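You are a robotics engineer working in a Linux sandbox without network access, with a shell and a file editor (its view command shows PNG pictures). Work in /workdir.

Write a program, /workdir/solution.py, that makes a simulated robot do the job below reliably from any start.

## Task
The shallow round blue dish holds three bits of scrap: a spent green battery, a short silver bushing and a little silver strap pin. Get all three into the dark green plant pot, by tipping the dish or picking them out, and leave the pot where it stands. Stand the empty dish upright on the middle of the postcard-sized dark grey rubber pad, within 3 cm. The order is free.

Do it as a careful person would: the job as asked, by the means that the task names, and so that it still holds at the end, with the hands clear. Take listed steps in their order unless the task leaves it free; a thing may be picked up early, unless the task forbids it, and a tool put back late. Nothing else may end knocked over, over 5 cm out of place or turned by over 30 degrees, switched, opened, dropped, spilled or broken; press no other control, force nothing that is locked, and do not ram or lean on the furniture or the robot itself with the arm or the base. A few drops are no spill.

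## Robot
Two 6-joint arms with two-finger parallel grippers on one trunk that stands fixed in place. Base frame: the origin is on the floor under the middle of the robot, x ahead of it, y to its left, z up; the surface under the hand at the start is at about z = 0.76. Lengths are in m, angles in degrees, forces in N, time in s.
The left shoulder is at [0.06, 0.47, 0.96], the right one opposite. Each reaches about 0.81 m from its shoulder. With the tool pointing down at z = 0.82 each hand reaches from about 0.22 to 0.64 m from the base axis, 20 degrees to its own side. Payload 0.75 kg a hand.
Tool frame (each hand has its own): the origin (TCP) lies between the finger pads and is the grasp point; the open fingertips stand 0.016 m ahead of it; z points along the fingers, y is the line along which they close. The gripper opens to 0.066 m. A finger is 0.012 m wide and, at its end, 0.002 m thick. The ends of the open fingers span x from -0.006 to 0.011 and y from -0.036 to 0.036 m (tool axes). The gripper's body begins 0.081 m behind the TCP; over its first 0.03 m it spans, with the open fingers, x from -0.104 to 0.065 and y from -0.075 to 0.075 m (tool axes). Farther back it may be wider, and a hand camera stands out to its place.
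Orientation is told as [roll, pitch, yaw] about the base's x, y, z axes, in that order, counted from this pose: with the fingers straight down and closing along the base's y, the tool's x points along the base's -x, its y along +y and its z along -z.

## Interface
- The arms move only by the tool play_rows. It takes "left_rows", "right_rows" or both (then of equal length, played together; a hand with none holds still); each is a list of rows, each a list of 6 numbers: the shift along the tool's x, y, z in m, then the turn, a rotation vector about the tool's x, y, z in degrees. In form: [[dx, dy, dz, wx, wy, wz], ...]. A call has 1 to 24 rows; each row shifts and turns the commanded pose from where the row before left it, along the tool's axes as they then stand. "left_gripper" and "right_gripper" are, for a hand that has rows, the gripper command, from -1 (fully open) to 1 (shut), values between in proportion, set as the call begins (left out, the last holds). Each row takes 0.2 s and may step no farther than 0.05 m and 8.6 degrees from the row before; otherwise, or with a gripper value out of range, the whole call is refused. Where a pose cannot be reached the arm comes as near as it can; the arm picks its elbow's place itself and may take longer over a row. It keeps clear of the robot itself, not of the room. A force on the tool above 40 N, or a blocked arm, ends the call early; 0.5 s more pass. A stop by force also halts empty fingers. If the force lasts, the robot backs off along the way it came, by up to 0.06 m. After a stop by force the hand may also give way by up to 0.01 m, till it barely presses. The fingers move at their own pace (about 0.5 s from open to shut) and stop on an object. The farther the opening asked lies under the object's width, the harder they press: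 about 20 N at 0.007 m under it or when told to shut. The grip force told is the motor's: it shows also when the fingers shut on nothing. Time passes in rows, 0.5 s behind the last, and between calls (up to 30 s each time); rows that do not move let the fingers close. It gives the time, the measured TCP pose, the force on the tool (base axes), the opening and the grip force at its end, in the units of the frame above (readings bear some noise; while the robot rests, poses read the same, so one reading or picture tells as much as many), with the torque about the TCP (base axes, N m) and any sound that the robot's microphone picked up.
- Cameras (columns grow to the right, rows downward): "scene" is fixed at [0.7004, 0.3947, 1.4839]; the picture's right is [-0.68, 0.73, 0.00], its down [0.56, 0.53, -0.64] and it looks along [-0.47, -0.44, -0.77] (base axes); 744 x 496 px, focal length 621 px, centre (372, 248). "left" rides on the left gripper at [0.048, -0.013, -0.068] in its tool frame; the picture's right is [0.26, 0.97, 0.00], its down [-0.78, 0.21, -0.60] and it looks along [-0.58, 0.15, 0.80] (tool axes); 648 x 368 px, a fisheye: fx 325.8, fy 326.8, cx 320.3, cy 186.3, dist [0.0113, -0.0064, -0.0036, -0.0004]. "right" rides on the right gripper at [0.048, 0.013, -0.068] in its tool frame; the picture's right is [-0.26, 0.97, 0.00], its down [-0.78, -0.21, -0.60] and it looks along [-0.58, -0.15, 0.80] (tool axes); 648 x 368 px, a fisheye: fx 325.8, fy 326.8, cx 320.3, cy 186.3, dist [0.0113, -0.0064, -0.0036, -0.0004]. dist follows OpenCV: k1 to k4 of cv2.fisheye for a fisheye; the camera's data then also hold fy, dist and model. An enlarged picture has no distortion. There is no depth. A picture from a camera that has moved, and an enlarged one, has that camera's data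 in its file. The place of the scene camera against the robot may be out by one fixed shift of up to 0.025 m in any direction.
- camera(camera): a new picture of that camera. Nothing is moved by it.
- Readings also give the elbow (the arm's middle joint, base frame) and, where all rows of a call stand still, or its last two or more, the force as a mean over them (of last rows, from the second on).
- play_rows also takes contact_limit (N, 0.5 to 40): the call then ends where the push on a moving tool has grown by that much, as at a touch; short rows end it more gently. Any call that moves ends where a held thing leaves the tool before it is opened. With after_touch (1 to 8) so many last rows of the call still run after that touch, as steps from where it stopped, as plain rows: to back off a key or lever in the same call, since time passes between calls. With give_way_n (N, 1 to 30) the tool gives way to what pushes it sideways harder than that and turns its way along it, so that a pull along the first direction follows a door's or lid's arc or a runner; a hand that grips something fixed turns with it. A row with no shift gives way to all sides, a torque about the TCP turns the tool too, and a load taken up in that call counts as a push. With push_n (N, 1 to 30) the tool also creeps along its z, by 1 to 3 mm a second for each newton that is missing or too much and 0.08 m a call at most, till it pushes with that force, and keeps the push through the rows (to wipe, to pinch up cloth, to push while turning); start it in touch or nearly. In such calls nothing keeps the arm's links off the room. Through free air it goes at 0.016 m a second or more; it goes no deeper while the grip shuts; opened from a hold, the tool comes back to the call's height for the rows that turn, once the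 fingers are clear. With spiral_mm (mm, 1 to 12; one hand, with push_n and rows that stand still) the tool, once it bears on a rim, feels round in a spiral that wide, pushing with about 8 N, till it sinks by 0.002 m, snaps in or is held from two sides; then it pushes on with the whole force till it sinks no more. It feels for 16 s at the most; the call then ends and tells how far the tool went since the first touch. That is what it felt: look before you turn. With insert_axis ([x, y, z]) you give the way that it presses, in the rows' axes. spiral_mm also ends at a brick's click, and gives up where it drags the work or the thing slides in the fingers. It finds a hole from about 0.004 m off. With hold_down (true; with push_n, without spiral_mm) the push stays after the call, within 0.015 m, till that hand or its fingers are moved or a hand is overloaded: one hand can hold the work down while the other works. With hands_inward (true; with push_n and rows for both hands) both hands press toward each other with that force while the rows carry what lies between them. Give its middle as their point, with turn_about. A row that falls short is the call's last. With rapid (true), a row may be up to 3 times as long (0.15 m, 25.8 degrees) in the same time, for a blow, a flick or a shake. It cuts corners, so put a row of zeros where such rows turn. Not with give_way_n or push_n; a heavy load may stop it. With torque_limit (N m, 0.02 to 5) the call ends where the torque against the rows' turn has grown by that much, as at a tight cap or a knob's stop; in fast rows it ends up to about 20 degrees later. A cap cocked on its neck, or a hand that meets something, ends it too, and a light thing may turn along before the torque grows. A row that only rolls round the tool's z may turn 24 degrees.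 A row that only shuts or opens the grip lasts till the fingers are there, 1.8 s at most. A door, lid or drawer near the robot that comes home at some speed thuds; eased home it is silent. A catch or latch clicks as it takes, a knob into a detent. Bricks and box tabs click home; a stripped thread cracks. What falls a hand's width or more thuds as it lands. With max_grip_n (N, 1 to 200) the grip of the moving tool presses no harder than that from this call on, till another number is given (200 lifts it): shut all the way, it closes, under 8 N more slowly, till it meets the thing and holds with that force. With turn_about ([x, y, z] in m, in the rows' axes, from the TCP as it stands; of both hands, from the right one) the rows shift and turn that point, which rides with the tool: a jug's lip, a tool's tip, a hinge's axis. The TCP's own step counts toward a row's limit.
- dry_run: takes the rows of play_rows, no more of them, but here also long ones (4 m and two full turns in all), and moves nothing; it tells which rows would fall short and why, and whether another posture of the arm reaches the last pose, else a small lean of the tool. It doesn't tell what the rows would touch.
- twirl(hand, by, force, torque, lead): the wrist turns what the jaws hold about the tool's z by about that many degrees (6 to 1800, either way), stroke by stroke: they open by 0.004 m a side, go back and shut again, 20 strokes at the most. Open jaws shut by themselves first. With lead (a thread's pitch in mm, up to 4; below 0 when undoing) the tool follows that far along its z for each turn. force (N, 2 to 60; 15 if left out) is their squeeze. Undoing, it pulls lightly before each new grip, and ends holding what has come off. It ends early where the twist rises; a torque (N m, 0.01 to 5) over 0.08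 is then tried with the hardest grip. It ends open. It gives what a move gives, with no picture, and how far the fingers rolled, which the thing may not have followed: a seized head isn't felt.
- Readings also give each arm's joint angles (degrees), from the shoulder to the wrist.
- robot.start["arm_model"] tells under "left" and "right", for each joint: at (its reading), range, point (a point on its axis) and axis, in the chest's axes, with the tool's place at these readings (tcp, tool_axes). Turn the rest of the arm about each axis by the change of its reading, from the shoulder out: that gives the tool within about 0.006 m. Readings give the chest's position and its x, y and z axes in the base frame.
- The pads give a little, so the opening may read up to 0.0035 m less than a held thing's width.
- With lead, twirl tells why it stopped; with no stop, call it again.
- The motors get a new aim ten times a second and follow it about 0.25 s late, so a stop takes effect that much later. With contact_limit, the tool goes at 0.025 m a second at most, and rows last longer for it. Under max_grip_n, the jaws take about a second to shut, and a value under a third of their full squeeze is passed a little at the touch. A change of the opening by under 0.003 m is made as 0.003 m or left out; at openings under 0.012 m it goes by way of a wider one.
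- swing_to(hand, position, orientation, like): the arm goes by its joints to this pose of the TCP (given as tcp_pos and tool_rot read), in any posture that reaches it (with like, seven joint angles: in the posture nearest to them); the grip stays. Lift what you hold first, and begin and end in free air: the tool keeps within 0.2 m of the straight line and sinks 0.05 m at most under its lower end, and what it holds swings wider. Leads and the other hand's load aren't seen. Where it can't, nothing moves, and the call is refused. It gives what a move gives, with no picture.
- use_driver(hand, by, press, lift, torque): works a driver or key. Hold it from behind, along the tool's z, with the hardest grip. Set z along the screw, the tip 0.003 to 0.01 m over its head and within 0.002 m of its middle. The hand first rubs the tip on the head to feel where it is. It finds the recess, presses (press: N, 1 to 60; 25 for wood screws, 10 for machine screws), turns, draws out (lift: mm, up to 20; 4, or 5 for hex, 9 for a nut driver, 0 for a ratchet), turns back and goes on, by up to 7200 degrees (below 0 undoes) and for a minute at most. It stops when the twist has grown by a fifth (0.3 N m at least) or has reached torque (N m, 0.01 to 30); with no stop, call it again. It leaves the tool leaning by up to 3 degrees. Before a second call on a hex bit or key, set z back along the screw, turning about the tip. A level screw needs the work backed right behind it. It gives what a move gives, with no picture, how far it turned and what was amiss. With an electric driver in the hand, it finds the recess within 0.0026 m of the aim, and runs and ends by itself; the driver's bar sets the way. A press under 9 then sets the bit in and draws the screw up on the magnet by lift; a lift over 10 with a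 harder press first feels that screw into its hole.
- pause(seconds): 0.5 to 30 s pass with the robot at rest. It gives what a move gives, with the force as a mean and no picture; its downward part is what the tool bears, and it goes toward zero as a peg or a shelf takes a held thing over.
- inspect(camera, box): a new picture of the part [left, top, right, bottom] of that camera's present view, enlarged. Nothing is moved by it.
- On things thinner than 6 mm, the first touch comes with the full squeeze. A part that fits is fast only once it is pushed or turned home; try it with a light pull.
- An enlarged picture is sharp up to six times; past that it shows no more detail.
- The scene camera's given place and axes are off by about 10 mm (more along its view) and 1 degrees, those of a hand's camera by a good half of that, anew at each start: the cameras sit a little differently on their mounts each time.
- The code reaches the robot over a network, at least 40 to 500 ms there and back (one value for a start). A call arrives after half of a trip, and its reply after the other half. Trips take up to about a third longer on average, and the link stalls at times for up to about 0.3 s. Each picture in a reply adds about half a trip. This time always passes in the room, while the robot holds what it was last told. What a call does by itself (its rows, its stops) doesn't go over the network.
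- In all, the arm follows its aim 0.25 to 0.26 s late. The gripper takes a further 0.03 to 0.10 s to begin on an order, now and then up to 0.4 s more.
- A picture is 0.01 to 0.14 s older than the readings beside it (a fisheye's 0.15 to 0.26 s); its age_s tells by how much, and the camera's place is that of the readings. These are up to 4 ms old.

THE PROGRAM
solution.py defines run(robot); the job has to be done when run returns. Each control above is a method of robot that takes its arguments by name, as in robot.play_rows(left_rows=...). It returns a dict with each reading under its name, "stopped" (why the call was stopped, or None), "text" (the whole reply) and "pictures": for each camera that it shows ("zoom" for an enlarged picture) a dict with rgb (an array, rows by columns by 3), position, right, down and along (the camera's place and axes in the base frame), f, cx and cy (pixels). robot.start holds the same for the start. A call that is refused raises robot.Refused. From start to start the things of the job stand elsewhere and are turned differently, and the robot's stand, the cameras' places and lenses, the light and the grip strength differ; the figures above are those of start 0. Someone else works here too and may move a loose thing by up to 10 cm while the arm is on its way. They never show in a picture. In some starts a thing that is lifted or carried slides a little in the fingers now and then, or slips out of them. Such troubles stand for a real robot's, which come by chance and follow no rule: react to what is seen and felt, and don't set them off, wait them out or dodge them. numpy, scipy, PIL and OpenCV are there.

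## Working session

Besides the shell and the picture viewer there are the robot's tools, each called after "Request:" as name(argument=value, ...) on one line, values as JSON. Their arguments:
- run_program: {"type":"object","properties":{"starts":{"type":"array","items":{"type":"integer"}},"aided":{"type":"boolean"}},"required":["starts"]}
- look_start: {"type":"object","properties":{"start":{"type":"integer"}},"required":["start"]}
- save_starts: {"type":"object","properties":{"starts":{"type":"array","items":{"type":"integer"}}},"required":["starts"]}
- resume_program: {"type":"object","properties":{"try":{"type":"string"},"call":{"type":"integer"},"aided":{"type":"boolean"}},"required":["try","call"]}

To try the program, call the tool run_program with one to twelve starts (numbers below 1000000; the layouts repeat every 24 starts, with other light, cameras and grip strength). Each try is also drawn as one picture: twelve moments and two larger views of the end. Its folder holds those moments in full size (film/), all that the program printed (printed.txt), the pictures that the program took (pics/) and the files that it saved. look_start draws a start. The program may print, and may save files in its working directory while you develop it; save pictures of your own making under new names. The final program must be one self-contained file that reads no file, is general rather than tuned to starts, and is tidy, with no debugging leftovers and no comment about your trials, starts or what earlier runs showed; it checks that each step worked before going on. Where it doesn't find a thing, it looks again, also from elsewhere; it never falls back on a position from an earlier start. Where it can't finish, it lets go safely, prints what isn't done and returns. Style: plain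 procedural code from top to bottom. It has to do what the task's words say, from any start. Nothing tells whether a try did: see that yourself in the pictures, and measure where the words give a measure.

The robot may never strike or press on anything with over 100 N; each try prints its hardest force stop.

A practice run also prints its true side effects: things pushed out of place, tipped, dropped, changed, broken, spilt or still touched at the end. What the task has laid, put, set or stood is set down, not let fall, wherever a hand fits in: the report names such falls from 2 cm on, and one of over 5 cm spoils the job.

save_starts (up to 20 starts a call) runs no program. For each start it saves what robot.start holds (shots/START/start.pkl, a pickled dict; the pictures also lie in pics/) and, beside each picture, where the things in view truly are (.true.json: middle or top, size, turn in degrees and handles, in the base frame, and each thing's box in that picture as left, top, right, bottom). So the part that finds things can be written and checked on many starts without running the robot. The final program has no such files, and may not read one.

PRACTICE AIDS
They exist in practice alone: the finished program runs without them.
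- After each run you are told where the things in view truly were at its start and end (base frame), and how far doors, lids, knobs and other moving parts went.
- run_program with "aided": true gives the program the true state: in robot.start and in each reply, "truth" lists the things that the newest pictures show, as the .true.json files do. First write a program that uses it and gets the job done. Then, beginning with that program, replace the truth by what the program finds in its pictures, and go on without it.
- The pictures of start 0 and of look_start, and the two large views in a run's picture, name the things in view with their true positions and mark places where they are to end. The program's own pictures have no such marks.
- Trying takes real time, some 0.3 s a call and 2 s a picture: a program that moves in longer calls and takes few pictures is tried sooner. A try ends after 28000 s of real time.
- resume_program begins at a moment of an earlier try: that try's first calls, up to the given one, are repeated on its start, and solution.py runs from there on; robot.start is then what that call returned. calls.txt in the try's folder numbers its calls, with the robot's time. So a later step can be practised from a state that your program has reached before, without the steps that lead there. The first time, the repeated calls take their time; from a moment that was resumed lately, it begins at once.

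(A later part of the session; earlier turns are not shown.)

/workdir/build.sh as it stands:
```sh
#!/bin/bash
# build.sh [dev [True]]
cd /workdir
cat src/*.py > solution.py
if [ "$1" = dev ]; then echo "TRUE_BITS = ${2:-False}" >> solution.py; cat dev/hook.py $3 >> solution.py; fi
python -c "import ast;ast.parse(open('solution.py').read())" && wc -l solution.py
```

```bash
cd /workdir && ./build.sh && cmp solution.py solution_v026.py; sed -n 1,420p solution.py
```

```text
1159 solution.py
"""Empty the blue dish into the plant pot, bit by bit, and stand the dish on the rubber pad.

The scene camera tells roughly where dish, pot and pad stand. Every grasp and every release is then
aimed with the hand's own camera, relative to the fingertips that it sees, because the arm's readings
are too loose for things of a centimetre. Lengths are in m and angles in degrees. A pose is the point
between the fingertips together with the tool's axes. The place of dish or pot is the middle of its rim.
"""
from contextlib import suppress
from itertools import product

import cv2
import numpy as np
from scipy.ndimage import gaussian_filter1d, map_coordinates
from scipy.spatial.transform import Rotation

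HANDS = ("left", "right")
UP = np.array([0.0, 0.0, 1.0])
TABLE_Z = 0.76
ZONE = (0.16, 0.72, -0.42, 0.48)         # x and y range of the bench that the hands can work on
BITS = 3
ROLL_REACH = 0.2                         # how far a bit may roll once it has slipped out of the fingers

# Round things: (radius, depth under the rim) of rings on their outline, the rim first.
DISH = {"rings": [(0.045, 0.0)], "height": 0.0235}
POT = {"rings": [(0.0417, 0.0), (0.0412, 0.012), (0.0323, 0.085)], "height": 0.085}
DISH_DEPTH = 0.0168                      # from the rim down to the floor inside
DISH_FLOOR_RADIUS = 0.033
FOOT_RADIUS = 0.036                      # covers the foot of either
DISH_WALL_LEAN = 30.0
PAD_SIZE = (0.16, 0.092, 0.002)
BATTERY_LENGTH, BIT_RADIUS = 0.05, 0.007
SURE_GLITTER, FAINT_GLITTER = 0.25, 0.12  # a lamp's glint in the glaze can pass for a faint bit

# The hand, in tool axes. A finger's y counts outward from its gripping face.
TIP = np.array([0.0027, 0.0, 0.0155])
FINGER_OUTLINE = np.array([[0.0163, 0.0179, -0.025], [0.0074, 0.0025, 0.0155], [0.0074, 0.0, 0.0155],
                           [-0.0020, 0.0, 0.0155], [-0.0158, 0.0036, -0.025]])
FINGER = np.vstack([FINGER_OUTLINE[2] + (FINGER_OUTLINE - FINGER_OUTLINE[2]) * part for part in (0.3, 0.65, 1.0, 1.3)]
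                   + [FINGER_OUTLINE[1:4]])
KNUCKLE = np.array(list(product((-0.024, 0.021), (0.004, 0.036), (-0.034, -0.06))))
BODY = np.array([*product(np.linspace(-0.104, 0.065, 11), np.linspace(-0.075, 0.075, 9), [-0.081]),  # its front
                 *product(np.linspace(-0.04, 0.04, 5), (-0.075, 0.075), [-0.111]),                   # its sides
                 *product([-0.104], np.linspace(-0.03, 0.03, 5), [-0.105]),                          # the motor
                 *product([-0.118], np.linspace(-0.03, 0.03, 5), [-0.13]),
                 *product((0.035, 0.065), (-0.03, 0.0, 0.03), [-0.06])])                             # the camera
SIGHT = np.linspace([0.012, 0.0, 0.0], [0.036, 0.0, -0.045], 3)  # between the fingertips and the camera
FULL_OPENING = 0.066

# The arms. Their joints turn about z, y, y, z, y, z.
SHOULDER = {"left": np.array([0.06, 0.47, 0.96]), "right": np.array([0.06, -0.47, 0.96])}
UPPER_ARM, FOREARM, WRIST_TO_TIP = 0.306, 0.3, TIP + [0.0, 0.0, 0.2]
BASE_FRONT, BASE_TOP = 0.15, 0.833       # the robot's own base plate
# By how much friction leaves each joint behind its command when it turns down and when it turns up.
# The shoulder's share is per metre of reach. What is left over is learnt as a bias while the arm moves.
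SLACK = np.array([[-0.12, -3.5, 0.0, -0.15, -0.4, -0.1], [0.12, 0.6, 0.65, 0.15, 0.1, 0.1]])

TRAVEL_Z, VIEW_Z, CLEAR_Z = 0.915, 0.895, 0.86  # heights of the fingertips
PICK_OPENING, RIM_OPENING = 0.025, 0.026
PICK_HEIGHT = 0.004                      # of the fingertips over what a bit lies on
CARRY_HEIGHT = 0.03
AWKWARD, OUT_OF_REACH, HOPELESS = 8.0, 14.0, 35.0  # as the cost of a plan


# ---------------------------------------------------------------- geometry

def about_z(angle):
    c, s = np.cos(np.radians(angle)), np.sin(np.radians(angle))
    return np.array([[c, -s, 0.0], [s, c, 0.0], [0.0, 0.0, 1.0]])


def about_y(angle):
    return np.roll(about_z(angle), -1, (0, 1))


def about_x(angle):
    return np.roll(about_z(angle), 1, (0, 1))


def tool_axes(heading, pitch=0.0, roll=0.0):
    """Fingers down with the camera's side toward the heading, then pitched that way and rolled."""
    return about_z(heading) @ about_x(180) @ about_y(pitch) @ about_x(roll)


def rise_of(axes):
    """The way back along the fingers that gains one unit of height."""
    return axes[:, 2] / axes[2, 2]


def bearing(vector):
    return np.degrees(np.arctan2(vector[1], vector[0]))


def apart(a, b):
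    """Level distance."""
    return np.linalg.norm((np.asarray(a) - b)[..., :2], axis=-1)


def ramp(value, zero, one):
    """0 at the one value, 1 at the other, and in proportion between them."""
    return np.clip((value - zero) / (one - zero), 0.0, 1.0)


def circle(radius, count=72):
    angle = np.linspace(0, 2 * np.pi, count, endpoint=False)
    return radius * np.stack([np.cos(angle), np.sin(angle), 0 * angle], 1)


def zone_around(place, reach):
    return place[0] - reach, place[0] + reach, place[1] - reach, place[1] + reach


def cheapest(options):
    """Of tuples that begin with a cost, the one with the least."""
    return min(options, key=lambda option: option[0])
# ---------------------------------------------------------------- pictures

def axes_of(pic):
    return np.array([pic["right"], pic["down"], pic["along"]], float)


def project(pic, points):
    """Pixels at which the points show."""
    c = (np.asarray(points, float) - pic["position"]) @ axes_of(pic).T
    if pic.get("model") == "fisheye":
        off_axis = np.hypot(c[..., 0], c[..., 1]) + 1e-12
        angle = np.arctan2(off_axis, c[..., 2])
        scale = angle * np.polyval([*pic["dist"][::-1], 1.0], np.minimum(angle, 1.4) ** 2) / off_axis
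    else:
        scale = 1.0 / np.maximum(c[..., 2], 1e-3)
    return np.stack([pic["cx"] + pic["f"] * scale * c[..., 0],
                     pic["cy"] + pic.get("fy", pic["f"]) * scale * c[..., 1]], -1)


def moved_camera(pic, rotation, shift):
    """The same picture with its camera turned about the origin and then shifted."""
    turned = {key: rotation @ pic[key] for key in ("right", "down", "along")}
    return {**pic, **turned, "position": rotation @ pic["position"] + shift}


def prepared(pic):
    """Adds what the finders need: how wood-coloured each pixel is, and which pixels may be used."""
    rgb = cv2.GaussianBlur(pic["rgb"].astype(np.float32), (0, 0), 0.7)
    warmth = 2 * rgb[..., 0] - rgb[..., 1] - rgb[..., 2]
    usable = np.zeros(warmth.shape, np.float32)
    usable[2:-2, 2:-2] = 1
    return {**pic, "smooth": rgb, "warmth": warmth / max(np.percentile(warmth, 85), 60.0), "usable": usable}


def masked(pic, bodies, margin):
    """The picture without the pixels that the convex bodies (arrays of points) cover, and a margin round them."""
    usable = pic["usable"].copy()
    for points in bodies:
        hull = cv2.convexHull(np.round(project(pic, points)).astype(np.int32))
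        cv2.fillConvexPoly(usable, hull, 0)
        cv2.polylines(usable, [hull], True, 0, 2 * margin)
    return {**pic, "usable": usable}


def sample(field, pixels):
    return map_coordinates(field, [pixels[..., 1], pixels[..., 0]], order=1, cval=0.0)


def top_view(pic, zone, z, cell):
    """The picture as it lies on the level plane z: colours, usable cells and each cell's place."""
    x, y = np.meshgrid(np.arange(zone[0], zone[1], cell), np.arange(zone[2], zone[3], cell), indexing="ij")
    places = np.stack([x, y, np.full_like(x, z)], -1)
    pixels = project(pic, places).astype(np.float32)
    rgb = cv2.remap(pic["smooth"], pixels, None, cv2.INTER_LINEAR)
    return rgb, cv2.remap(pic["usable"], pixels, None, cv2.INTER_LINEAR) > 0.99, places


def likeness(rgb, name):
    """From 0 to 1, how well each colour suits the named thing."""
    r, g, b = rgb[..., 0], rgb[..., 1], rgb[..., 2]
    total = r + g + b + 20
    if name == "dish":
        return ramp((g + b - 2 * r) / total, -0.04, 0.06) * ramp((b - g) / total, -0.09, -0.04) * ramp(total, 70, 120)
    if name == "pot":
        return ramp((g - b) / total, 0.03, 0.08) * ramp((r - g) / total, 0.07, 0.01) * ramp(total, 300, 220)
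    if name == "battery":
        return ramp((g - np.maximum(r, b)) / total, 0.05, 0.12)
    grey = ramp(np.abs(r - b) / total, 0.17, 0.11) * ramp((g - (r + b) / 2) / total, 0.05, 0.025)
    return grey * ramp(total, 480, 380)


def edges_along(pic, pixels, normals, reach):
    """The strongest step from a thing out to something warmer, within reach of each pixel along its normal.

    Where the picture tells which pixels are the thing's own, steps that begin on them are preferred.
    Gives the steps' pixels and which of them count: a faint one does not, nor does one in the wood's grain.
    """
    offsets = np.arange(-reach - 2, reach + 2.01, 0.5)
    line = pixels[:, None] + normals[:, None] * offsets[None, :, None]
    slope = 10 * gaussian_filter1d(sample(pic["warmth"], line), 2.0, axis=1, order=1)
    slope *= gaussian_filter1d(sample(pic["usable"], line), 2.0, axis=1) > 0.97
    favour = 0.1 + sample(pic["own"], line - 3 * normals[:, None]) if "own" in pic else 1.0
    crest = slope >= np.maximum(np.roll(slope, 1, 1), np.roll(slope, -1, 1))
    row, peak = np.arange(len(line)), np.argmax((slope * favour * (crest + 0.3))[:, 4:-4], axis=1) + 4
    before, at, after = slope[row, peak - 1], slope[row, peak], slope[row, peak + 1]
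    between = np.clip(0.5 * (before - after) / np.minimum(before - 2 * at + after, -1e-9), -1, 1)
    edges = pixels + normals * (offsets[peak] + 0.5 * between)[:, None]
    return edges, (at > 0.12) & (sample(pic["warmth"], edges - 3 * normals) < 0.55)


def fit_outline(pic, outline, guess, spread, reach):
    """Fits a model's parameters so that its outline lies on the picture's edges.

    outline(parameters) gives a function from parameters to pixels, and the outward normals there.
    Returns the parameters, the share of the outline that is in view, and the share of that on an edge.
    """
    guess, spread = np.array(guess, float), np.array(spread, float)
    now = guess.copy()
    for window in (reach, reach, max(reach / 2, 4), max(reach / 4, 3), 3):
        pixels_at, normals = outline(now)
        edges, found = edges_along(pic, pixels_at(now), normals, window)
        for tolerance in (window, window / 2, window / 4, window / 4):
            pixels = pixels_at(now)
            miss = ((edges - pixels) * normals).sum(1)
            slopes = np.stack([((pixels_at(now + 0.01 * step) - pixels) * normals).sum(1) * 100
                               for step in np.diag(spread)], 1)
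            weight = found / (1 + (miss / tolerance) ** 2) ** 2 / 4
            pull = slopes.T @ (weight * miss) - (now - guess) / spread
            now += spread * np.linalg.solve(slopes.T @ (weight[:, None] * slopes) + np.eye(len(now)), pull)
    pixels = pixels_at(now)
    in_view = sample(pic["usable"], pixels) > 0.99
    on_edge = found & in_view & (np.abs(((edges - pixels) * normals).sum(1)) < 1.8)
    return now, in_view.mean(), on_edge.sum() / max(in_view.sum(), 1)


def convex_outline(pic, placed):
    """An outline for fit_outline: the convex hull of the points that placed(parameters) gives."""
    def outline(parameters):
        pixels = project(pic, placed(parameters))
        corners = cv2.convexHull(pixels.astype(np.float32), returnPoints=False)[:, 0]
        following = np.roll(corners, -1)
        sides = pixels[following] - pixels[corners]
        lengths = np.linalg.norm(sides, axis=1) + 1e-9
        along = np.linspace(0, lengths.sum(), 120, endpoint=False)
        side = np.searchsorted(np.cumsum(lengths), along, side="right")
        part = ((along - (np.cumsum(lengths) - lengths)[side]) / lengths[side])[:, None]

        def pixels_at(other):
            points = placed(other)
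            return project(pic, points[corners[side]] * (1 - part) + points[following[side]] * part)
        return pixels_at, (sides[:, ::-1] * [1, -1] / lengths[:, None])[side]
    return outline


# ---------------------------------------------------------------- finding the dish, the pot, the pad and the fingers

def best_places(pic, name, zone, z, shapes):
    """Where a patch of the thing's colour has one of the shapes, best first: [(place, index of the shape)]."""
    rgb, usable, places = top_view(pic, zone, z, 0.003)
    colour, usable = (likeness(rgb, name) * usable).astype(np.float32), usable.astype(np.float32)
    scores = []
    for shape in shapes:
        around = cv2.dilate(shape, np.ones((9, 9), np.uint8)) - cv2.dilate(shape, np.ones((3, 3), np.uint8))
        share = []
        for mask, least in ((shape, 0.5), (around, 0.3)):
            kernel = mask.astype(np.float32) / mask.sum()
            seen = cv2.filter2D(usable, -1, kernel, borderType=cv2.BORDER_CONSTANT)
            share.append(cv2.filter2D(colour, -1, kernel, borderType=cv2.BORDER_CONSTANT) / np.maximum(seen, least))
        scores.append(share[0] - share[1])
    score, which = np.max(scores, 0), np.argmax(scores, 0)
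    found = []
    while len(found) < 3 and score.max() > 0.3:
        cell = np.unravel_index(np.argmax(score), score.shape)
        found.append((places[cell], which[cell]))
        score[np.linalg.norm(places - places[cell], axis=-1) < 0.05] = 0
    return found


def shape_cells():
    """The x and y of the cells in which shapes for best_places are drawn."""
    return np.mgrid[-36:37, -36:37] * 0.003


def on_level(pic, place, z):
    """A place seen by the scene camera, rid of that camera's error along its view."""
    return place - pic["along"] * (place[2] - z) / pic["along"][2]


def round_body(place, name, margin=0.0):
    """Points whose hull covers the dish or the pot."""
    thing = DISH if name == "dish" else POT
    rim = place + circle(thing["rings"][0][0] + margin, 24)
    return np.vstack([rim, place + circle(FOOT_RADIUS + margin, 24) - thing["height"] * UP])


def find_round(pic, name, near=None):
    """The middle of the dish's or the pot's rim, or None, and how the picture leans against the level.

    A hand may lean by some degrees against its readings, so its picture is set level about the fingertips.
    """
    thing = DISH if name == "dish" else POT
    rings = np.vstack([circle(radius) - depth * UP for radius, depth in thing["rings"]])
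    disc = (np.hypot(*shape_cells()) < thing["rings"][0][0]).astype(np.uint8)
    in_hand = "tip" in pic
    pivot = pic["tip"] if in_hand else np.zeros(3)
    spread = [0.02, 0.02, 0.015, 0.05, 0.05] if in_hand else [0.03, 0.03, 0.03, 1e-6, 1e-6]
    z = TABLE_Z + thing["height"]
    if name == "dish":
        pic = {**pic, "own": likeness(pic["smooth"], name)}

    def lean(v):
        return Rotation.from_rotvec([v[3], v[4], 0.0]).as_matrix()

    outline = convex_outline(pic, lambda v: (rings + v[:3] - pivot) @ lean(v).T + pivot)
    zone = ZONE if near is None else zone_around(near, 0.16)
    guesses = [place for place, _ in best_places(pic, name, zone, z, [disc])] + ([] if near is None else [near])
    best, most = None, 0.0
    for place in guesses:
        reach = 0.013 * pic["f"] / np.linalg.norm(place - pic["position"])
        v, in_view, on_edge = fit_outline(pic, outline, [*place, 0, 0], spread, reach)
        if on_edge > 0.6 and in_view * on_edge > max(most, 0.22):
            best, most = v, in_view * on_edge
            if on_edge > 0.9:
                break
    if best is None:
        return None, np.eye(3)
    return best[:3] if in_hand else on_level(pic, best[:3], z), lean(best)


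def find_pad(pic, dish=None):
    """The middle of the pad in a scene picture, or None. What the dish hides of it is left out."""
    if dish is not None:
        pic = masked(pic, [round_body(dish, "dish", 0.003)], 2)
    x, y = shape_cells()
    turns = np.radians(np.arange(0, 180, 10))
    shapes = [((np.abs(x * np.cos(a) + y * np.sin(a)) < PAD_SIZE[0] / 2)
               & (np.abs(y * np.cos(a) - x * np.sin(a)) < PAD_SIZE[1] / 2)).astype(np.uint8) for a in turns]
    corners = np.array([[a * PAD_SIZE[0] / 2, b * PAD_SIZE[1] / 2, 0.0] for a in (-1, 1) for b in (-1, 1)])
    z = TABLE_Z + PAD_SIZE[2]
    outline = convex_outline(pic, lambda v: corners @ about_z(np.degrees(v[3])).T + v[:3])
    for place, which in best_places(pic, "pad", ZONE, z, shapes):
        reach = 0.012 * pic["f"] / np.linalg.norm(place - pic["position"])
        v, in_view, on_edge = fit_outline(pic, outline, [*place, turns[which]], [0.03, 0.03, 0.03, 0.2], reach)
        if in_view > 0.4 and on_edge > 0.55:
            return on_level(pic, v[:3], z)
    return None


def finger_points(points, opening, side):
    return (points + [0.0, opening / 2, 0.0]) * [1, side, 1]


def fit_mount(pic, opening):
    """By what rotation and shift a hand's camera is off, and the share of the fingers' outline that bears this out.

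    The picture's camera has to be given in tool axes.
    """
    points, ahead, sides = [], [], []
    for side in (-1, 1):
        corners = finger_points(FINGER_OUTLINE, opening, side)
        for first, stretch in ((0, (0.1, 0.97, 14)), (2, (0.2, 0.8, 6)), (3, (0.05, 0.7, 12))):
            for part in np.linspace(*stretch):
                points.append(corners[first] + part * (corners[first + 1] - corners[first]))
                ahead.append(points[-1] + 0.01 * (corners[first + 1] - corners[first]))
                sides.append([-side, side])
    points = np.array(points)
    normals = (project(pic, ahead) - project(pic, points))[:, ::-1] * sides
    normals /= np.linalg.norm(normals, axis=1, keepdims=True)

    shifts = np.mgrid[-9:10, -9:10, -8:9].reshape(3, -1).T * [0.0015, 0.0015, 0.0025] @ axes_of(pic)
    pixels = project(pic, points + shifts[:, None])
    contrast = sample(pic["warmth"], pixels + 4 * normals) - sample(pic["warmth"], pixels - 4 * normals)
    shift = shifts[np.argmax(np.clip(contrast, -0.3, 0.3).mean(1))]

    def pixels_at(v):
        return project(pic, Rotation.from_rotvec(v[3:]).apply(points) + v[:3])

    v, _, on_edge = fit_outline(pic, lambda _: (pixels_at, normals), [*shift, 0, 0, 0], [0.005] * 3 + [0.01] * 3, 8)
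    back = Rotation.from_rotvec(-v[3:]).as_matrix()
    return back, -back @ v[:3], on_edge


# ---------------------------------------------------------------- finding the bits

def round_bit(place):
    return {"place": place, "half": np.zeros(3)}


def blob_of(weight, places):
    """The middle of the weighted cells, the level direction of their length, and their spread along and across it."""
    weight, places = weight[weight > 0], places[weight > 0]
    spread, directions = np.linalg.eigh(np.cov(places[:, :2].T, aweights=weight, bias=True))
    return weight @ places / weight.sum(), np.append(directions[:, 1], 0.0), np.sqrt(np.maximum(spread[::-1], 0))


def smoothed(mask, gap, least):
    """The mask with gaps of up to so many cells filled, and without what is narrower than the least cells."""
    for operation, size in ((cv2.MORPH_CLOSE, gap), (cv2.MORPH_OPEN, least)):
        disc = cv2.getStructuringElement(cv2.MORPH_ELLIPSE, (size, size))
        mask = cv2.morphologyEx(mask.astype(np.float32), operation, disc)
    return mask


def glitter(rgb, inside):
    """Which cells lie on an edge, and how much the cells around each one hold hard edges of every direction.

    Chrome mirrors the room in small, hard patches. The sheen on glaze is soft, and the grain of wood runs one way.
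    """
    dx, dy = np.gradient(np.log(rgb + 0.25 * rgb.mean() + 1), axis=(0, 1))
    steepness = np.sqrt((dx ** 2 + dy ** 2).mean(-1))
    weight = ramp(steepness, 0.04, 0.09) * inside / (steepness ** 2 + 1e-9)
    xx, xy, yy = [cv2.GaussianBlur(weight * (a * b).mean(-1), (0, 0), 8) for a, b in ((dx, dx), (dx, dy), (dy, dy))]
    return ramp(steepness, 0.015, 0.05) * inside, xx + yy - np.hypot(xx - yy, 2 * xy)


def find_bits(pic, spot, radius, least_glitter):
    """The bits within the radius of a spot on a level surface, the surest first.

    Each has its place on the surface and, as a vector, half of what it is longer than wide.
    """
    rgb, usable, places = top_view(pic, zone_around(spot, radius + 0.011), spot[2] + BIT_RADIUS, 0.0005)
    inside, places = usable & (apart(places, spot) < radius), places - BIT_RADIUS * UP
    ground = cv2.medianBlur(rgb.astype(np.uint8), 41).astype(float)
    tints = [colour @ [2.0, -1.0, -1.0] / colour.sum(-1).clip(60) for colour in (rgb, ground)]
    foreign = np.maximum(ramp(np.abs(rgb - ground).max(-1) / (rgb.mean() + 1), 0.1, 0.3),
                         ramp(np.abs(tints[0] - tints[1]), 0.1, 0.2))
```

```bash
cd /workdir && sed -n 420,800p solution.py
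```

```text
                         ramp(np.abs(tints[0] - tints[1]), 0.1, 0.2))
    bits = []

    green = smoothed((likeness(rgb, "battery") > 0.5) & inside, 1, 5)
    if green.sum() > 400:
        middle, direction, _ = blob_of(green, places)
        along, across, _ = np.moveaxis((places - middle) @ about_z(bearing(direction)), -1, 0)
        ends = np.percentile(along[green > 0], [1, 99])
        # Beyond one end of the green sleeve lies the silver cap.
        silver = [(rgb.min(-1) * foreign)[np.hypot(along - end, across) < 0.004].sum()
                  for end in ends + [-0.005, 0.005]]
        shift = ends[0] + BATTERY_LENGTH / 2 if silver[1] > silver[0] else ends[1] - BATTERY_LENGTH / 2
        bits.append({"place": middle + shift * direction, "half": direction * (BATTERY_LENGTH / 2 - BIT_RADIUS)})
        inside &= (np.abs(along - shift) > BATTERY_LENGTH / 2 + 0.004) | (np.abs(across) > BIT_RADIUS + 0.003)

    while len(bits) < BITS:
        edges, score = glitter(rgb, inside)
        if score.max() < least_glitter:
            break
        solid = ramp(smoothed(foreign * smoothed(edges, 21, 1) * inside, 7, 11), 0.4, 0.8) + 1e-6
        middle = peak = places[np.unravel_index(np.argmax(score), score.shape)]
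        for _ in range(3):
            middle, direction, spread = blob_of(solid * (apart(places, middle) < 0.0105), places)
        bits.append({"place": middle, "half": direction * 3 * max(spread[0] - 1.4 * spread[1], 0.0)})
        inside &= (apart(places, middle) > 0.0105) & (apart(places, peak) > 0.005)
    return bits


def find_strays(pic, things, zone, z):
    """The bits in the zone on the bench (at height z), the likeliest first. things tells where dish and pot are.

    Such a bit is green, or greyer than the wood on all sides of it, or far brighter than the pad on all sides of it.
    """
    clear = cv2.erode(top_view(pic, zone, z + BIT_RADIUS, 0.001)[1].astype(np.uint8), np.ones((11, 11), np.uint8))
    bodies, pivot = [], pic.get("tip", np.zeros(3))
    for name, expected in things.items():
        place, lean = find_round(pic, name, expected)
        if place is None or "tip" not in pic:
            bodies.append(round_body(expected, name, 0.015 if "tip" in pic else 0.008))
        else:
            bodies.append((round_body(place, name, 0.001) - pivot) @ lean.T + pivot)
    pic = masked(pic, bodies, 2)
    rgb, usable, places = top_view(pic, zone, z + BIT_RADIUS, 0.001)
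    total = rgb.sum(-1) + 30
    looks = np.dstack([(rgb[..., 2] - rgb[..., 0]) / total, 0.12 * np.log(total)])
    seen = cv2.GaussianBlur(usable.astype(np.float32), (0, 0), 2)
    looks = cv2.GaussianBlur(looks * usable[..., None], (0, 0), 2) / (seen[..., None] + 1e-6)
    lead, sides = np.ones(looks.shape), np.zeros(usable.shape)
    for shift in np.round(circle(14, 16)[:, :2]).astype(int):
        beside = np.roll(usable, shift, (0, 1))
        lead = np.where(beside[..., None], np.minimum(lead, looks - np.roll(looks, shift, (0, 1))), lead)
        sides += beside
    score = np.maximum(lead[..., 0], lead[..., 1] * (looks[..., 0] > -0.2)) * (sides > 8) * (seen > 0.9) * clear
    green = ramp((rgb[..., 1] - rgb[..., [0, 2]].max(-1)) / total, 0.08, 0.14) * usable
    score = np.maximum(score, 0.25 * cv2.GaussianBlur(green, (0, 0), 4))
    strays = []
    while len(strays) < BITS and score.max() > 0.07:
        speck = places[np.unravel_index(np.argmax(score), score.shape)] - BIT_RADIUS * UP
        bits = [bit for bit in find_bits(pic, speck, 0.04, 0.04)
                if apart(bit["place"], speck) < BIT_RADIUS + np.linalg.norm(bit["half"])]
        strays.append(bits[0] if bits else round_bit(speck))
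        score[apart(places, strays[-1]["place"]) < 0.02 + np.linalg.norm(strays[-1]["half"])] = 0
    return strays


# ---------------------------------------------------------------- the arms

def joints_for(hand, pose):
    """The joint angles for a pose, and how far the wrist is then from the shoulder."""
    tip, axes = pose
    wrist = tip - axes @ WRIST_TO_TIP - SHOULDER[hand]
    stretch = np.linalg.norm(wrist)
    bend = np.arccos(np.clip((stretch ** 2 - UPPER_ARM ** 2 - FOREARM ** 2) / (2 * UPPER_ARM * FOREARM), -1, 1))
    lift = np.arccos(wrist[2] / stretch) - np.arctan2(FOREARM * np.sin(bend), UPPER_ARM + FOREARM * np.cos(bend))
    turn = np.arctan2(wrist[1], wrist[0])
    m = (about_z(np.degrees(turn)) @ about_y(np.degrees(lift + bend))).T @ axes
    flex = np.arccos(np.clip(m[2, 2], -1, 1))
    return np.degrees([turn, lift, bend, np.arctan2(m[1, 2], m[0, 2]), flex, np.arctan2(m[2, 1], -m[2, 0])]), stretch


def pose_for(hand, joints):
    upper = about_z(joints[0]) @ about_y(joints[1])
    fore = upper @ about_y(joints[2])
    axes = fore @ about_z(joints[3]) @ about_y(joints[4]) @ about_z(joints[5])
    return SHOULDER[hand] + UPPER_ARM * upper[:, 2] + FOREARM * fore[:, 2] + axes @ WRIST_TO_TIP, axes


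def awkwardness(hand, pose, opening, pot):
    """0 for an easy pose. From about 1 on it comes near a limit of the arm, the pot, the base or the bench."""
    joints, stretch = joints_for(hand, pose)
    fingers = np.vstack([FINGER, KNUCKLE])
    points = np.vstack([BODY, SIGHT, finger_points(fingers, opening, 1), finger_points(fingers, opening, -1)])
    points = (points - TIP) @ pose[1].T + pose[0]
    above = points[:, 2] - pot[2]
    radii, depths = zip(*POT["rings"])
    beside = apart(points, pot) - np.interp(-above, depths, radii)
    from_pot = np.hypot(np.maximum(beside, 0), np.maximum(above, 0)) + np.minimum(np.maximum(beside, above), 0)
    from_base = np.maximum(points[:, 0] - BASE_FRONT, points[:, 2] - BASE_TOP)
    room = min(from_pot.min(), from_base.min(), points[:len(BODY), 2].min() - TABLE_Z - DISH["height"])
    excess = [(stretch - 0.556) / 0.018, (0.2 - stretch) / 0.02, (27 - joints[4]) / 10, (joints[4] - 112) / 8,
              (abs(joints[3]) - 135) / 20, (abs(joints[5]) - 150) / 10, (0.025 - room) / 0.01,
              (stretch - 0.592) / 0.0015, (0.01 - room) / 0.002]
    return np.sum(np.maximum(excess, 0) ** 2)


def take_readings(arm, reply):
    hand = arm["hand"]
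    axes = Rotation.from_euler("xyz", reply[hand + "_tool_rot"], degrees=True).as_matrix() @ about_y(180)
    arm["pose"] = np.array(reply[hand + "_tcp_pos"]) + axes @ TIP, axes
    arm["opening"] = reply[hand + "_grip_width"]


def new_arm(robot, hand):
    """What is known of an arm: its pose, its last command, its joints' slack, its camera's place and its grip."""
    arm = {"robot": robot, "hand": hand, "bias": np.zeros(6), "rising": np.zeros(6, int), "mount_fit": 0.0,
           "shut_at": None}
    take_readings(arm, robot.start)
    tip, axes = arm["command"] = arm["pose"]
    mounted = moved_camera(robot.start["pictures"][hand], axes.T, TIP - axes.T @ tip)
    arm["mount"] = {key: mounted[key] for key in ("position", "right", "down", "along")}
    calibrate(arm, prepared(mounted))
    # Rows count from the commanded pose, which is known exactly only after it has been set once.
    with suppress(robot.Refused):
        take_readings(arm, robot.swing_to(hand=hand, position=list(robot.start[hand + "_tcp_pos"]),
                                          orientation=list(robot.start[hand + "_tool_rot"]),
                                          like=list(robot.start[hand + "_joint angles"])))
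    return arm


def calibrate(arm, pic):
    """Corrects the camera's place on the hand by the open fingers, if this picture shows them best so far."""
    if arm["mount_fit"] < 0.95:
        pic = {**pic, **arm["mount"]}
        rotation, shift, fit = fit_mount(pic, arm["opening"])
        if fit > max(arm["mount_fit"], 0.75):
            pic = moved_camera(pic, rotation, shift)
            arm["mount"], arm["mount_fit"] = {key: pic[key] for key in arm["mount"]}, fit


def steps_between(start, end, parts):
    """The poses at these parts of the straight way from start to end."""
    turn = Rotation.from_matrix(start[1].T @ end[1]).as_rotvec()
    return [(start[0] + part * (end[0] - start[0]), start[1] @ Rotation.from_rotvec(part * turn).as_matrix())
            for part in parts]


def row_between(start, end):
    shift = start[1].T @ (end[0] - end[1] @ TIP - start[0] + start[1] @ TIP)
    return np.append(shift, Rotation.from_matrix(start[1].T @ end[1]).as_rotvec(degrees=True))


def rows_needed(row, step, turn):
    return int(max(np.linalg.norm(row[:3]) / step, np.linalg.norm(row[3:]) / turn)) + 1


def eased(count):
    """Parts of a way that begin and end slowly, and are nowhere longer than one in count."""
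    parts = np.linspace(0, 1, int(1.5 * count) + 2)[1:]
    return parts * parts * (3 - 2 * parts)


def wrapped(angles):
    return (angles + 180) % 360 - 180


def follow(arm, poses, touching=False):
    """Takes the hand through the poses, with each joint's command ahead by its slack. False if it was stopped."""
    hand, commands = arm["hand"], [arm["command"]]
    last = joints_for(hand, arm["pose"])[0]
    for pose in poses:
        joints = joints_for(hand, pose)[0]
        change = wrapped(joints - last)
        moves = np.abs(change) > 0.12
        arm["rising"][moves], last[moves] = change[moves] > 0, joints[moves]
        scale = np.array([1, apart(pose[0], SHOULDER[hand]) + 0.02, 1, 1, 1, 1])
        aim = joints + scale * (SLACK[arm["rising"], range(6)] + arm["bias"])
        command = pose_for(hand, aim)
        count = rows_needed(row_between(commands[-1], command), 0.04, 8.0)
        commands += steps_between(commands[-1], command, np.arange(1, count + 1) / count)
    commands.append(commands[-1])
    rows = [row_between(a, b).tolist() for a, b in zip(commands, commands[1:])]
    for first in range(0, len(rows), 24):
        reply = arm["robot"].play_rows(**{hand + "_rows": rows[first:first + 24]})
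        take_readings(arm, reply)
        if reply["stopped"]:
            arm["command"] = arm["pose"]
            return False
    arm["command"] = commands[-1]
    if not touching:
        short = wrapped(joints - joints_for(hand, arm["pose"])[0]) / scale
        arm["bias"] = np.clip(arm["bias"] + 0.4 * short, -2, 2)
    return True


def move(arm, tip, axes=None, step=0.02, touching=False):
    """Moves the fingertips along a straight line, by about step in each row."""
    goal = tip, arm["pose"][1] if axes is None else axes
    count = rows_needed(row_between(arm["pose"], goal), step, 6.0)
    return follow(arm, steps_between(arm["pose"], goal, eased(count)), touching)


def travel(arm, pose, height=TRAVEL_Z):
    """Rises to the height, crosses over to above the pose, turning each joint the direct way, and comes down."""
    hand, (tip, axes) = arm["hand"], arm["pose"]
    if apart(tip, pose[0]) < 0.1 and tip[2] > VIEW_Z - 0.015:
        height = min(height, VIEW_Z)
    if tip[2] < height - 0.015 and not move(arm, within_reach(hand, np.append(tip[:2], height), axes)):
        return False
    above = np.append(pose[0][:2], max(height, pose[0][2])), pose[1]
    start, end = joints_for(hand, arm["pose"])[0], joints_for(hand, above)[0]
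    count = int(max(np.abs(end - start).max() / 7, np.linalg.norm(above[0] - arm["pose"][0]) / 0.03)) + 1
    poses = []
    for part in eased(count):
        axes = pose_for(hand, start + part * (end - start))[1]
        poses.append((within_reach(hand, arm["pose"][0] + part * (above[0] - arm["pose"][0]), axes), axes))
    if above[0][2] > pose[0][2]:
        poses += steps_between(above, pose, eased(rows_needed(row_between(above, pose), 0.02, 6.0)))
    return follow(arm, poses)


def feel_down(arm, lowest):
    """Lowers the fingertips in small steps till they stay behind, or down to the lowest height."""
    tip, axes = arm["pose"]
    for z in np.arange(tip[2] - 0.003, lowest, -0.003):
        if not follow(arm, [(np.append(tip[:2], z), axes)], touching=True) or arm["pose"][0][2] > z + 0.006:
            return


def within_reach(hand, tip, axes):
    """The fingertips' place, drawn in level toward the shoulder where the arm would else be stretched out."""
    wrist = tip - axes @ WRIST_TO_TIP - SHOULDER[hand]
    level, most = np.hypot(*wrist[:2]), np.sqrt(max(0.575 ** 2 - wrist[2] ** 2, 0.0))
    return tip - np.append(wrist[:2], 0.0) * max(1 - most / level, 0.0)


def set_opening(arm, opening):
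    """Opens or shuts the fingers. Where they were shut is kept, so that what they hold can be put back."""
    hand = arm["hand"]
    grip = float(np.clip(1 - 2 * opening / FULL_OPENING, -1, 1))
    take_readings(arm, arm["robot"].play_rows(**{hand + "_rows": [[0.0] * 6] * 3, hand + "_gripper": grip}))
    arm["shut_at"] = arm["pose"] if opening == 0.0 else None


def holding(arm):
    return arm["shut_at"] is not None and 0.0015 < arm["opening"] < 0.021


def look(arm):
    """A picture from the hand's camera, in the frame of the arm's readings, without the fingers and what they hold."""
    hand, (tip, axes) = arm["hand"], arm["pose"]
    pic = prepared(arm["robot"].camera(camera=hand)["pictures"][hand])
    if arm["opening"] > 0.06:
        calibrate(arm, pic)
    hidden = [finger_points(part, arm["opening"], side) for part in (FINGER, KNUCKLE) for side in (-1, 1)]
    if holding(arm):
        hidden.append(TIP + np.array(list(product((-0.03, 0.03), (-0.008, 0.008), (-0.012, 0.004)))))
    pic = masked({**pic, **arm["mount"]}, hidden, 4)
    return {**moved_camera(pic, axes, tip - axes @ TIP), "tip": tip}


# ---------------------------------------------------------------- looking about

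def place_of(bench, name):
    """Where the arms should expect a thing: where the scene camera last saw it, corrected by what a hand saw."""
    return bench["seen"][name] + bench["offset"]


def dish_and_pot(bench, offset=0.0):
    return {name: bench["seen"][name] + offset for name in ("dish", "pot")}


def park(arm, choice=0):
    """Takes the hand up and aside. Choice 0 is the spot where it hides least from the scene camera."""
    hand = arm["hand"]
    sight = np.linspace(arm["robot"].start["pictures"]["scene"]["position"], [0.4, 0.0, TABLE_Z], 30)
    spots = []
    for heading in np.sign(SHOULDER[hand][1]) * np.array([0.0, 40.0, 80.0]):
        tip = SHOULDER[hand] + about_z(heading) @ [0.25, 0.0, 0.07]
        room = min(np.linalg.norm(sight - tip - up * UP, axis=1).min() for up in (0.0, 0.12, 0.25))
        spots.append((-min(room, 0.3), (tip, tool_axes(heading + 180))))
    pose = sorted(spots, key=lambda spot: spot[0])[choice][1]
    for _ in range(3):
        if np.linalg.norm(arm["pose"][0] - pose[0]) < 0.05 or travel(arm, pose):
            return


def view_axes(arm, tip, pot):
    """Tool axes with the camera on top, so that it sees what lies under the fingertips: (cost, axes)."""
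    hand, options = arm["hand"], []
    now = joints_for(hand, arm["pose"])[0]
    for aside, pitch in product(range(-60, 61, 10), range(25, 76, 5)):
        axes = tool_axes(bearing(tip - SHOULDER[hand]) + aside, pitch)
        way = np.abs(joints_for(hand, (tip, axes))[0] - now).max()
        options.append((awkwardness(hand, (tip, axes), arm["opening"], pot) + (pitch / 60) ** 2 + way / 600, axes))
    return cheapest(options)


def note_things(bench, pic, with_pad):
    """Notes the things that the picture shows and gives their names."""
    seen = {name: find_round(pic, name)[0] for name in ("dish", "pot")}
    seen["pad"] = find_pad(pic, seen["dish"]) if with_pad else None
    seen = {name: place - bench["offset"] * ("tip" in pic) for name, place in seen.items() if place is not None}
    bench["seen"].update(seen)
    return set(seen)


def scene_picture(bench):
    return prepared(bench["robot"].camera(camera="scene")["pictures"]["scene"])


def survey(bench, needed):
    """Looks over the bench; while a needed thing is missing, again with the hands aside, then with their cameras."""
    missing = set(needed) - note_things(bench, scene_picture(bench), "pad" in needed)
    for choice in (0, 1):
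        if missing:
            for arm in bench["arms"]:
                park(arm, choice)
            missing -= note_things(bench, scene_picture(bench), "pad" in missing)
    for arm in bench["arms"]:
        for x, y in ((0.3, 0.06), (0.42, 0.16), (0.44, 0.0)):
            tip = np.array([x, y * np.sign(SHOULDER[arm["hand"]][1]), 1.0])
            if missing and travel(arm, (tip, view_axes(arm, tip, np.zeros(3))[1])):
                pic = look(arm)
                missing -= note_things(bench, pic, "pad" in missing)
                if not missing or y == 0.0:
                    park(arm)
    if missing:
        raise RuntimeError("could not find the " + " and the ".join(sorted(missing)))


def overview(bench, needed):
    for arm in bench["arms"]:
        park(arm)
    survey(bench, needed)


def view_dish(arm, bench):
    """The dish's place, and a level picture of it from right above, between the open fingers."""
    set_opening(arm, FULL_OPENING)
    aside = np.zeros(3)
    for attempt in range(8):
        expected = place_of(bench, "dish")
        tip = np.append((expected + aside)[:2], VIEW_Z)
        travel(arm, (tip, view_axes(arm, tip, place_of(bench, "pot"))[1]))
        pic = look(arm)
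        dish, lean = find_round(pic, "dish", expected)
        if dish is None:
            bench["offset"] = np.zeros(3)
            survey(bench, ["dish"])
        elif arm["mount_fit"]:
            survey(bench, ["dish"] if apart(dish, expected) > 0.015 else [])
            bench["offset"] = dish - bench["seen"]["dish"]
            if apart(dish, tip) < 0.02:
                return dish, moved_camera(pic, lean.T, pic["tip"] - lean.T @ pic["tip"])
        # From over the bare wood beside the dish, the fingers stand out better and hide another part of it.
        away = bearing(place_of(bench, "dish") - place_of(bench, "pot")) + 70 * (attempt % 3 - 1)
        aside = about_z(away) @ [0.07, 0.0, 0.0] * (not arm["mount_fit"] or dish is None and attempt > 1)
    raise RuntimeError("the hand's camera does not get a clear view of the dish")


def home_in(arm, find, place, offsets, axes, tolerance):
    """Brings the fingertips to each offset from a thing in turn, and looks at it from each with find(picture, near).

    At the last one it corrects until they are within the tolerance. Gives the thing's place, or None if it is gone.
    """
    for index, offset in enumerate(offsets + offsets[-1:] * 3):
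        if not move(arm, place + offset, axes, 0.012):
            return None
        expected, place = place, find(look(arm), place)
        if place is None or apart(place, expected) > 0.03:
            return None
        if index >= len(offsets) - 1 and apart(place + offset, arm["pose"][0]) < tolerance:
            return place
    return place if apart(place + offset, arm["pose"][0]) < 2.5 * tolerance else None


def finder(name):
    """A find for home_in that looks for the dish or the pot."""
    return lambda pic, near: find_round(pic, name, near)[0]
```

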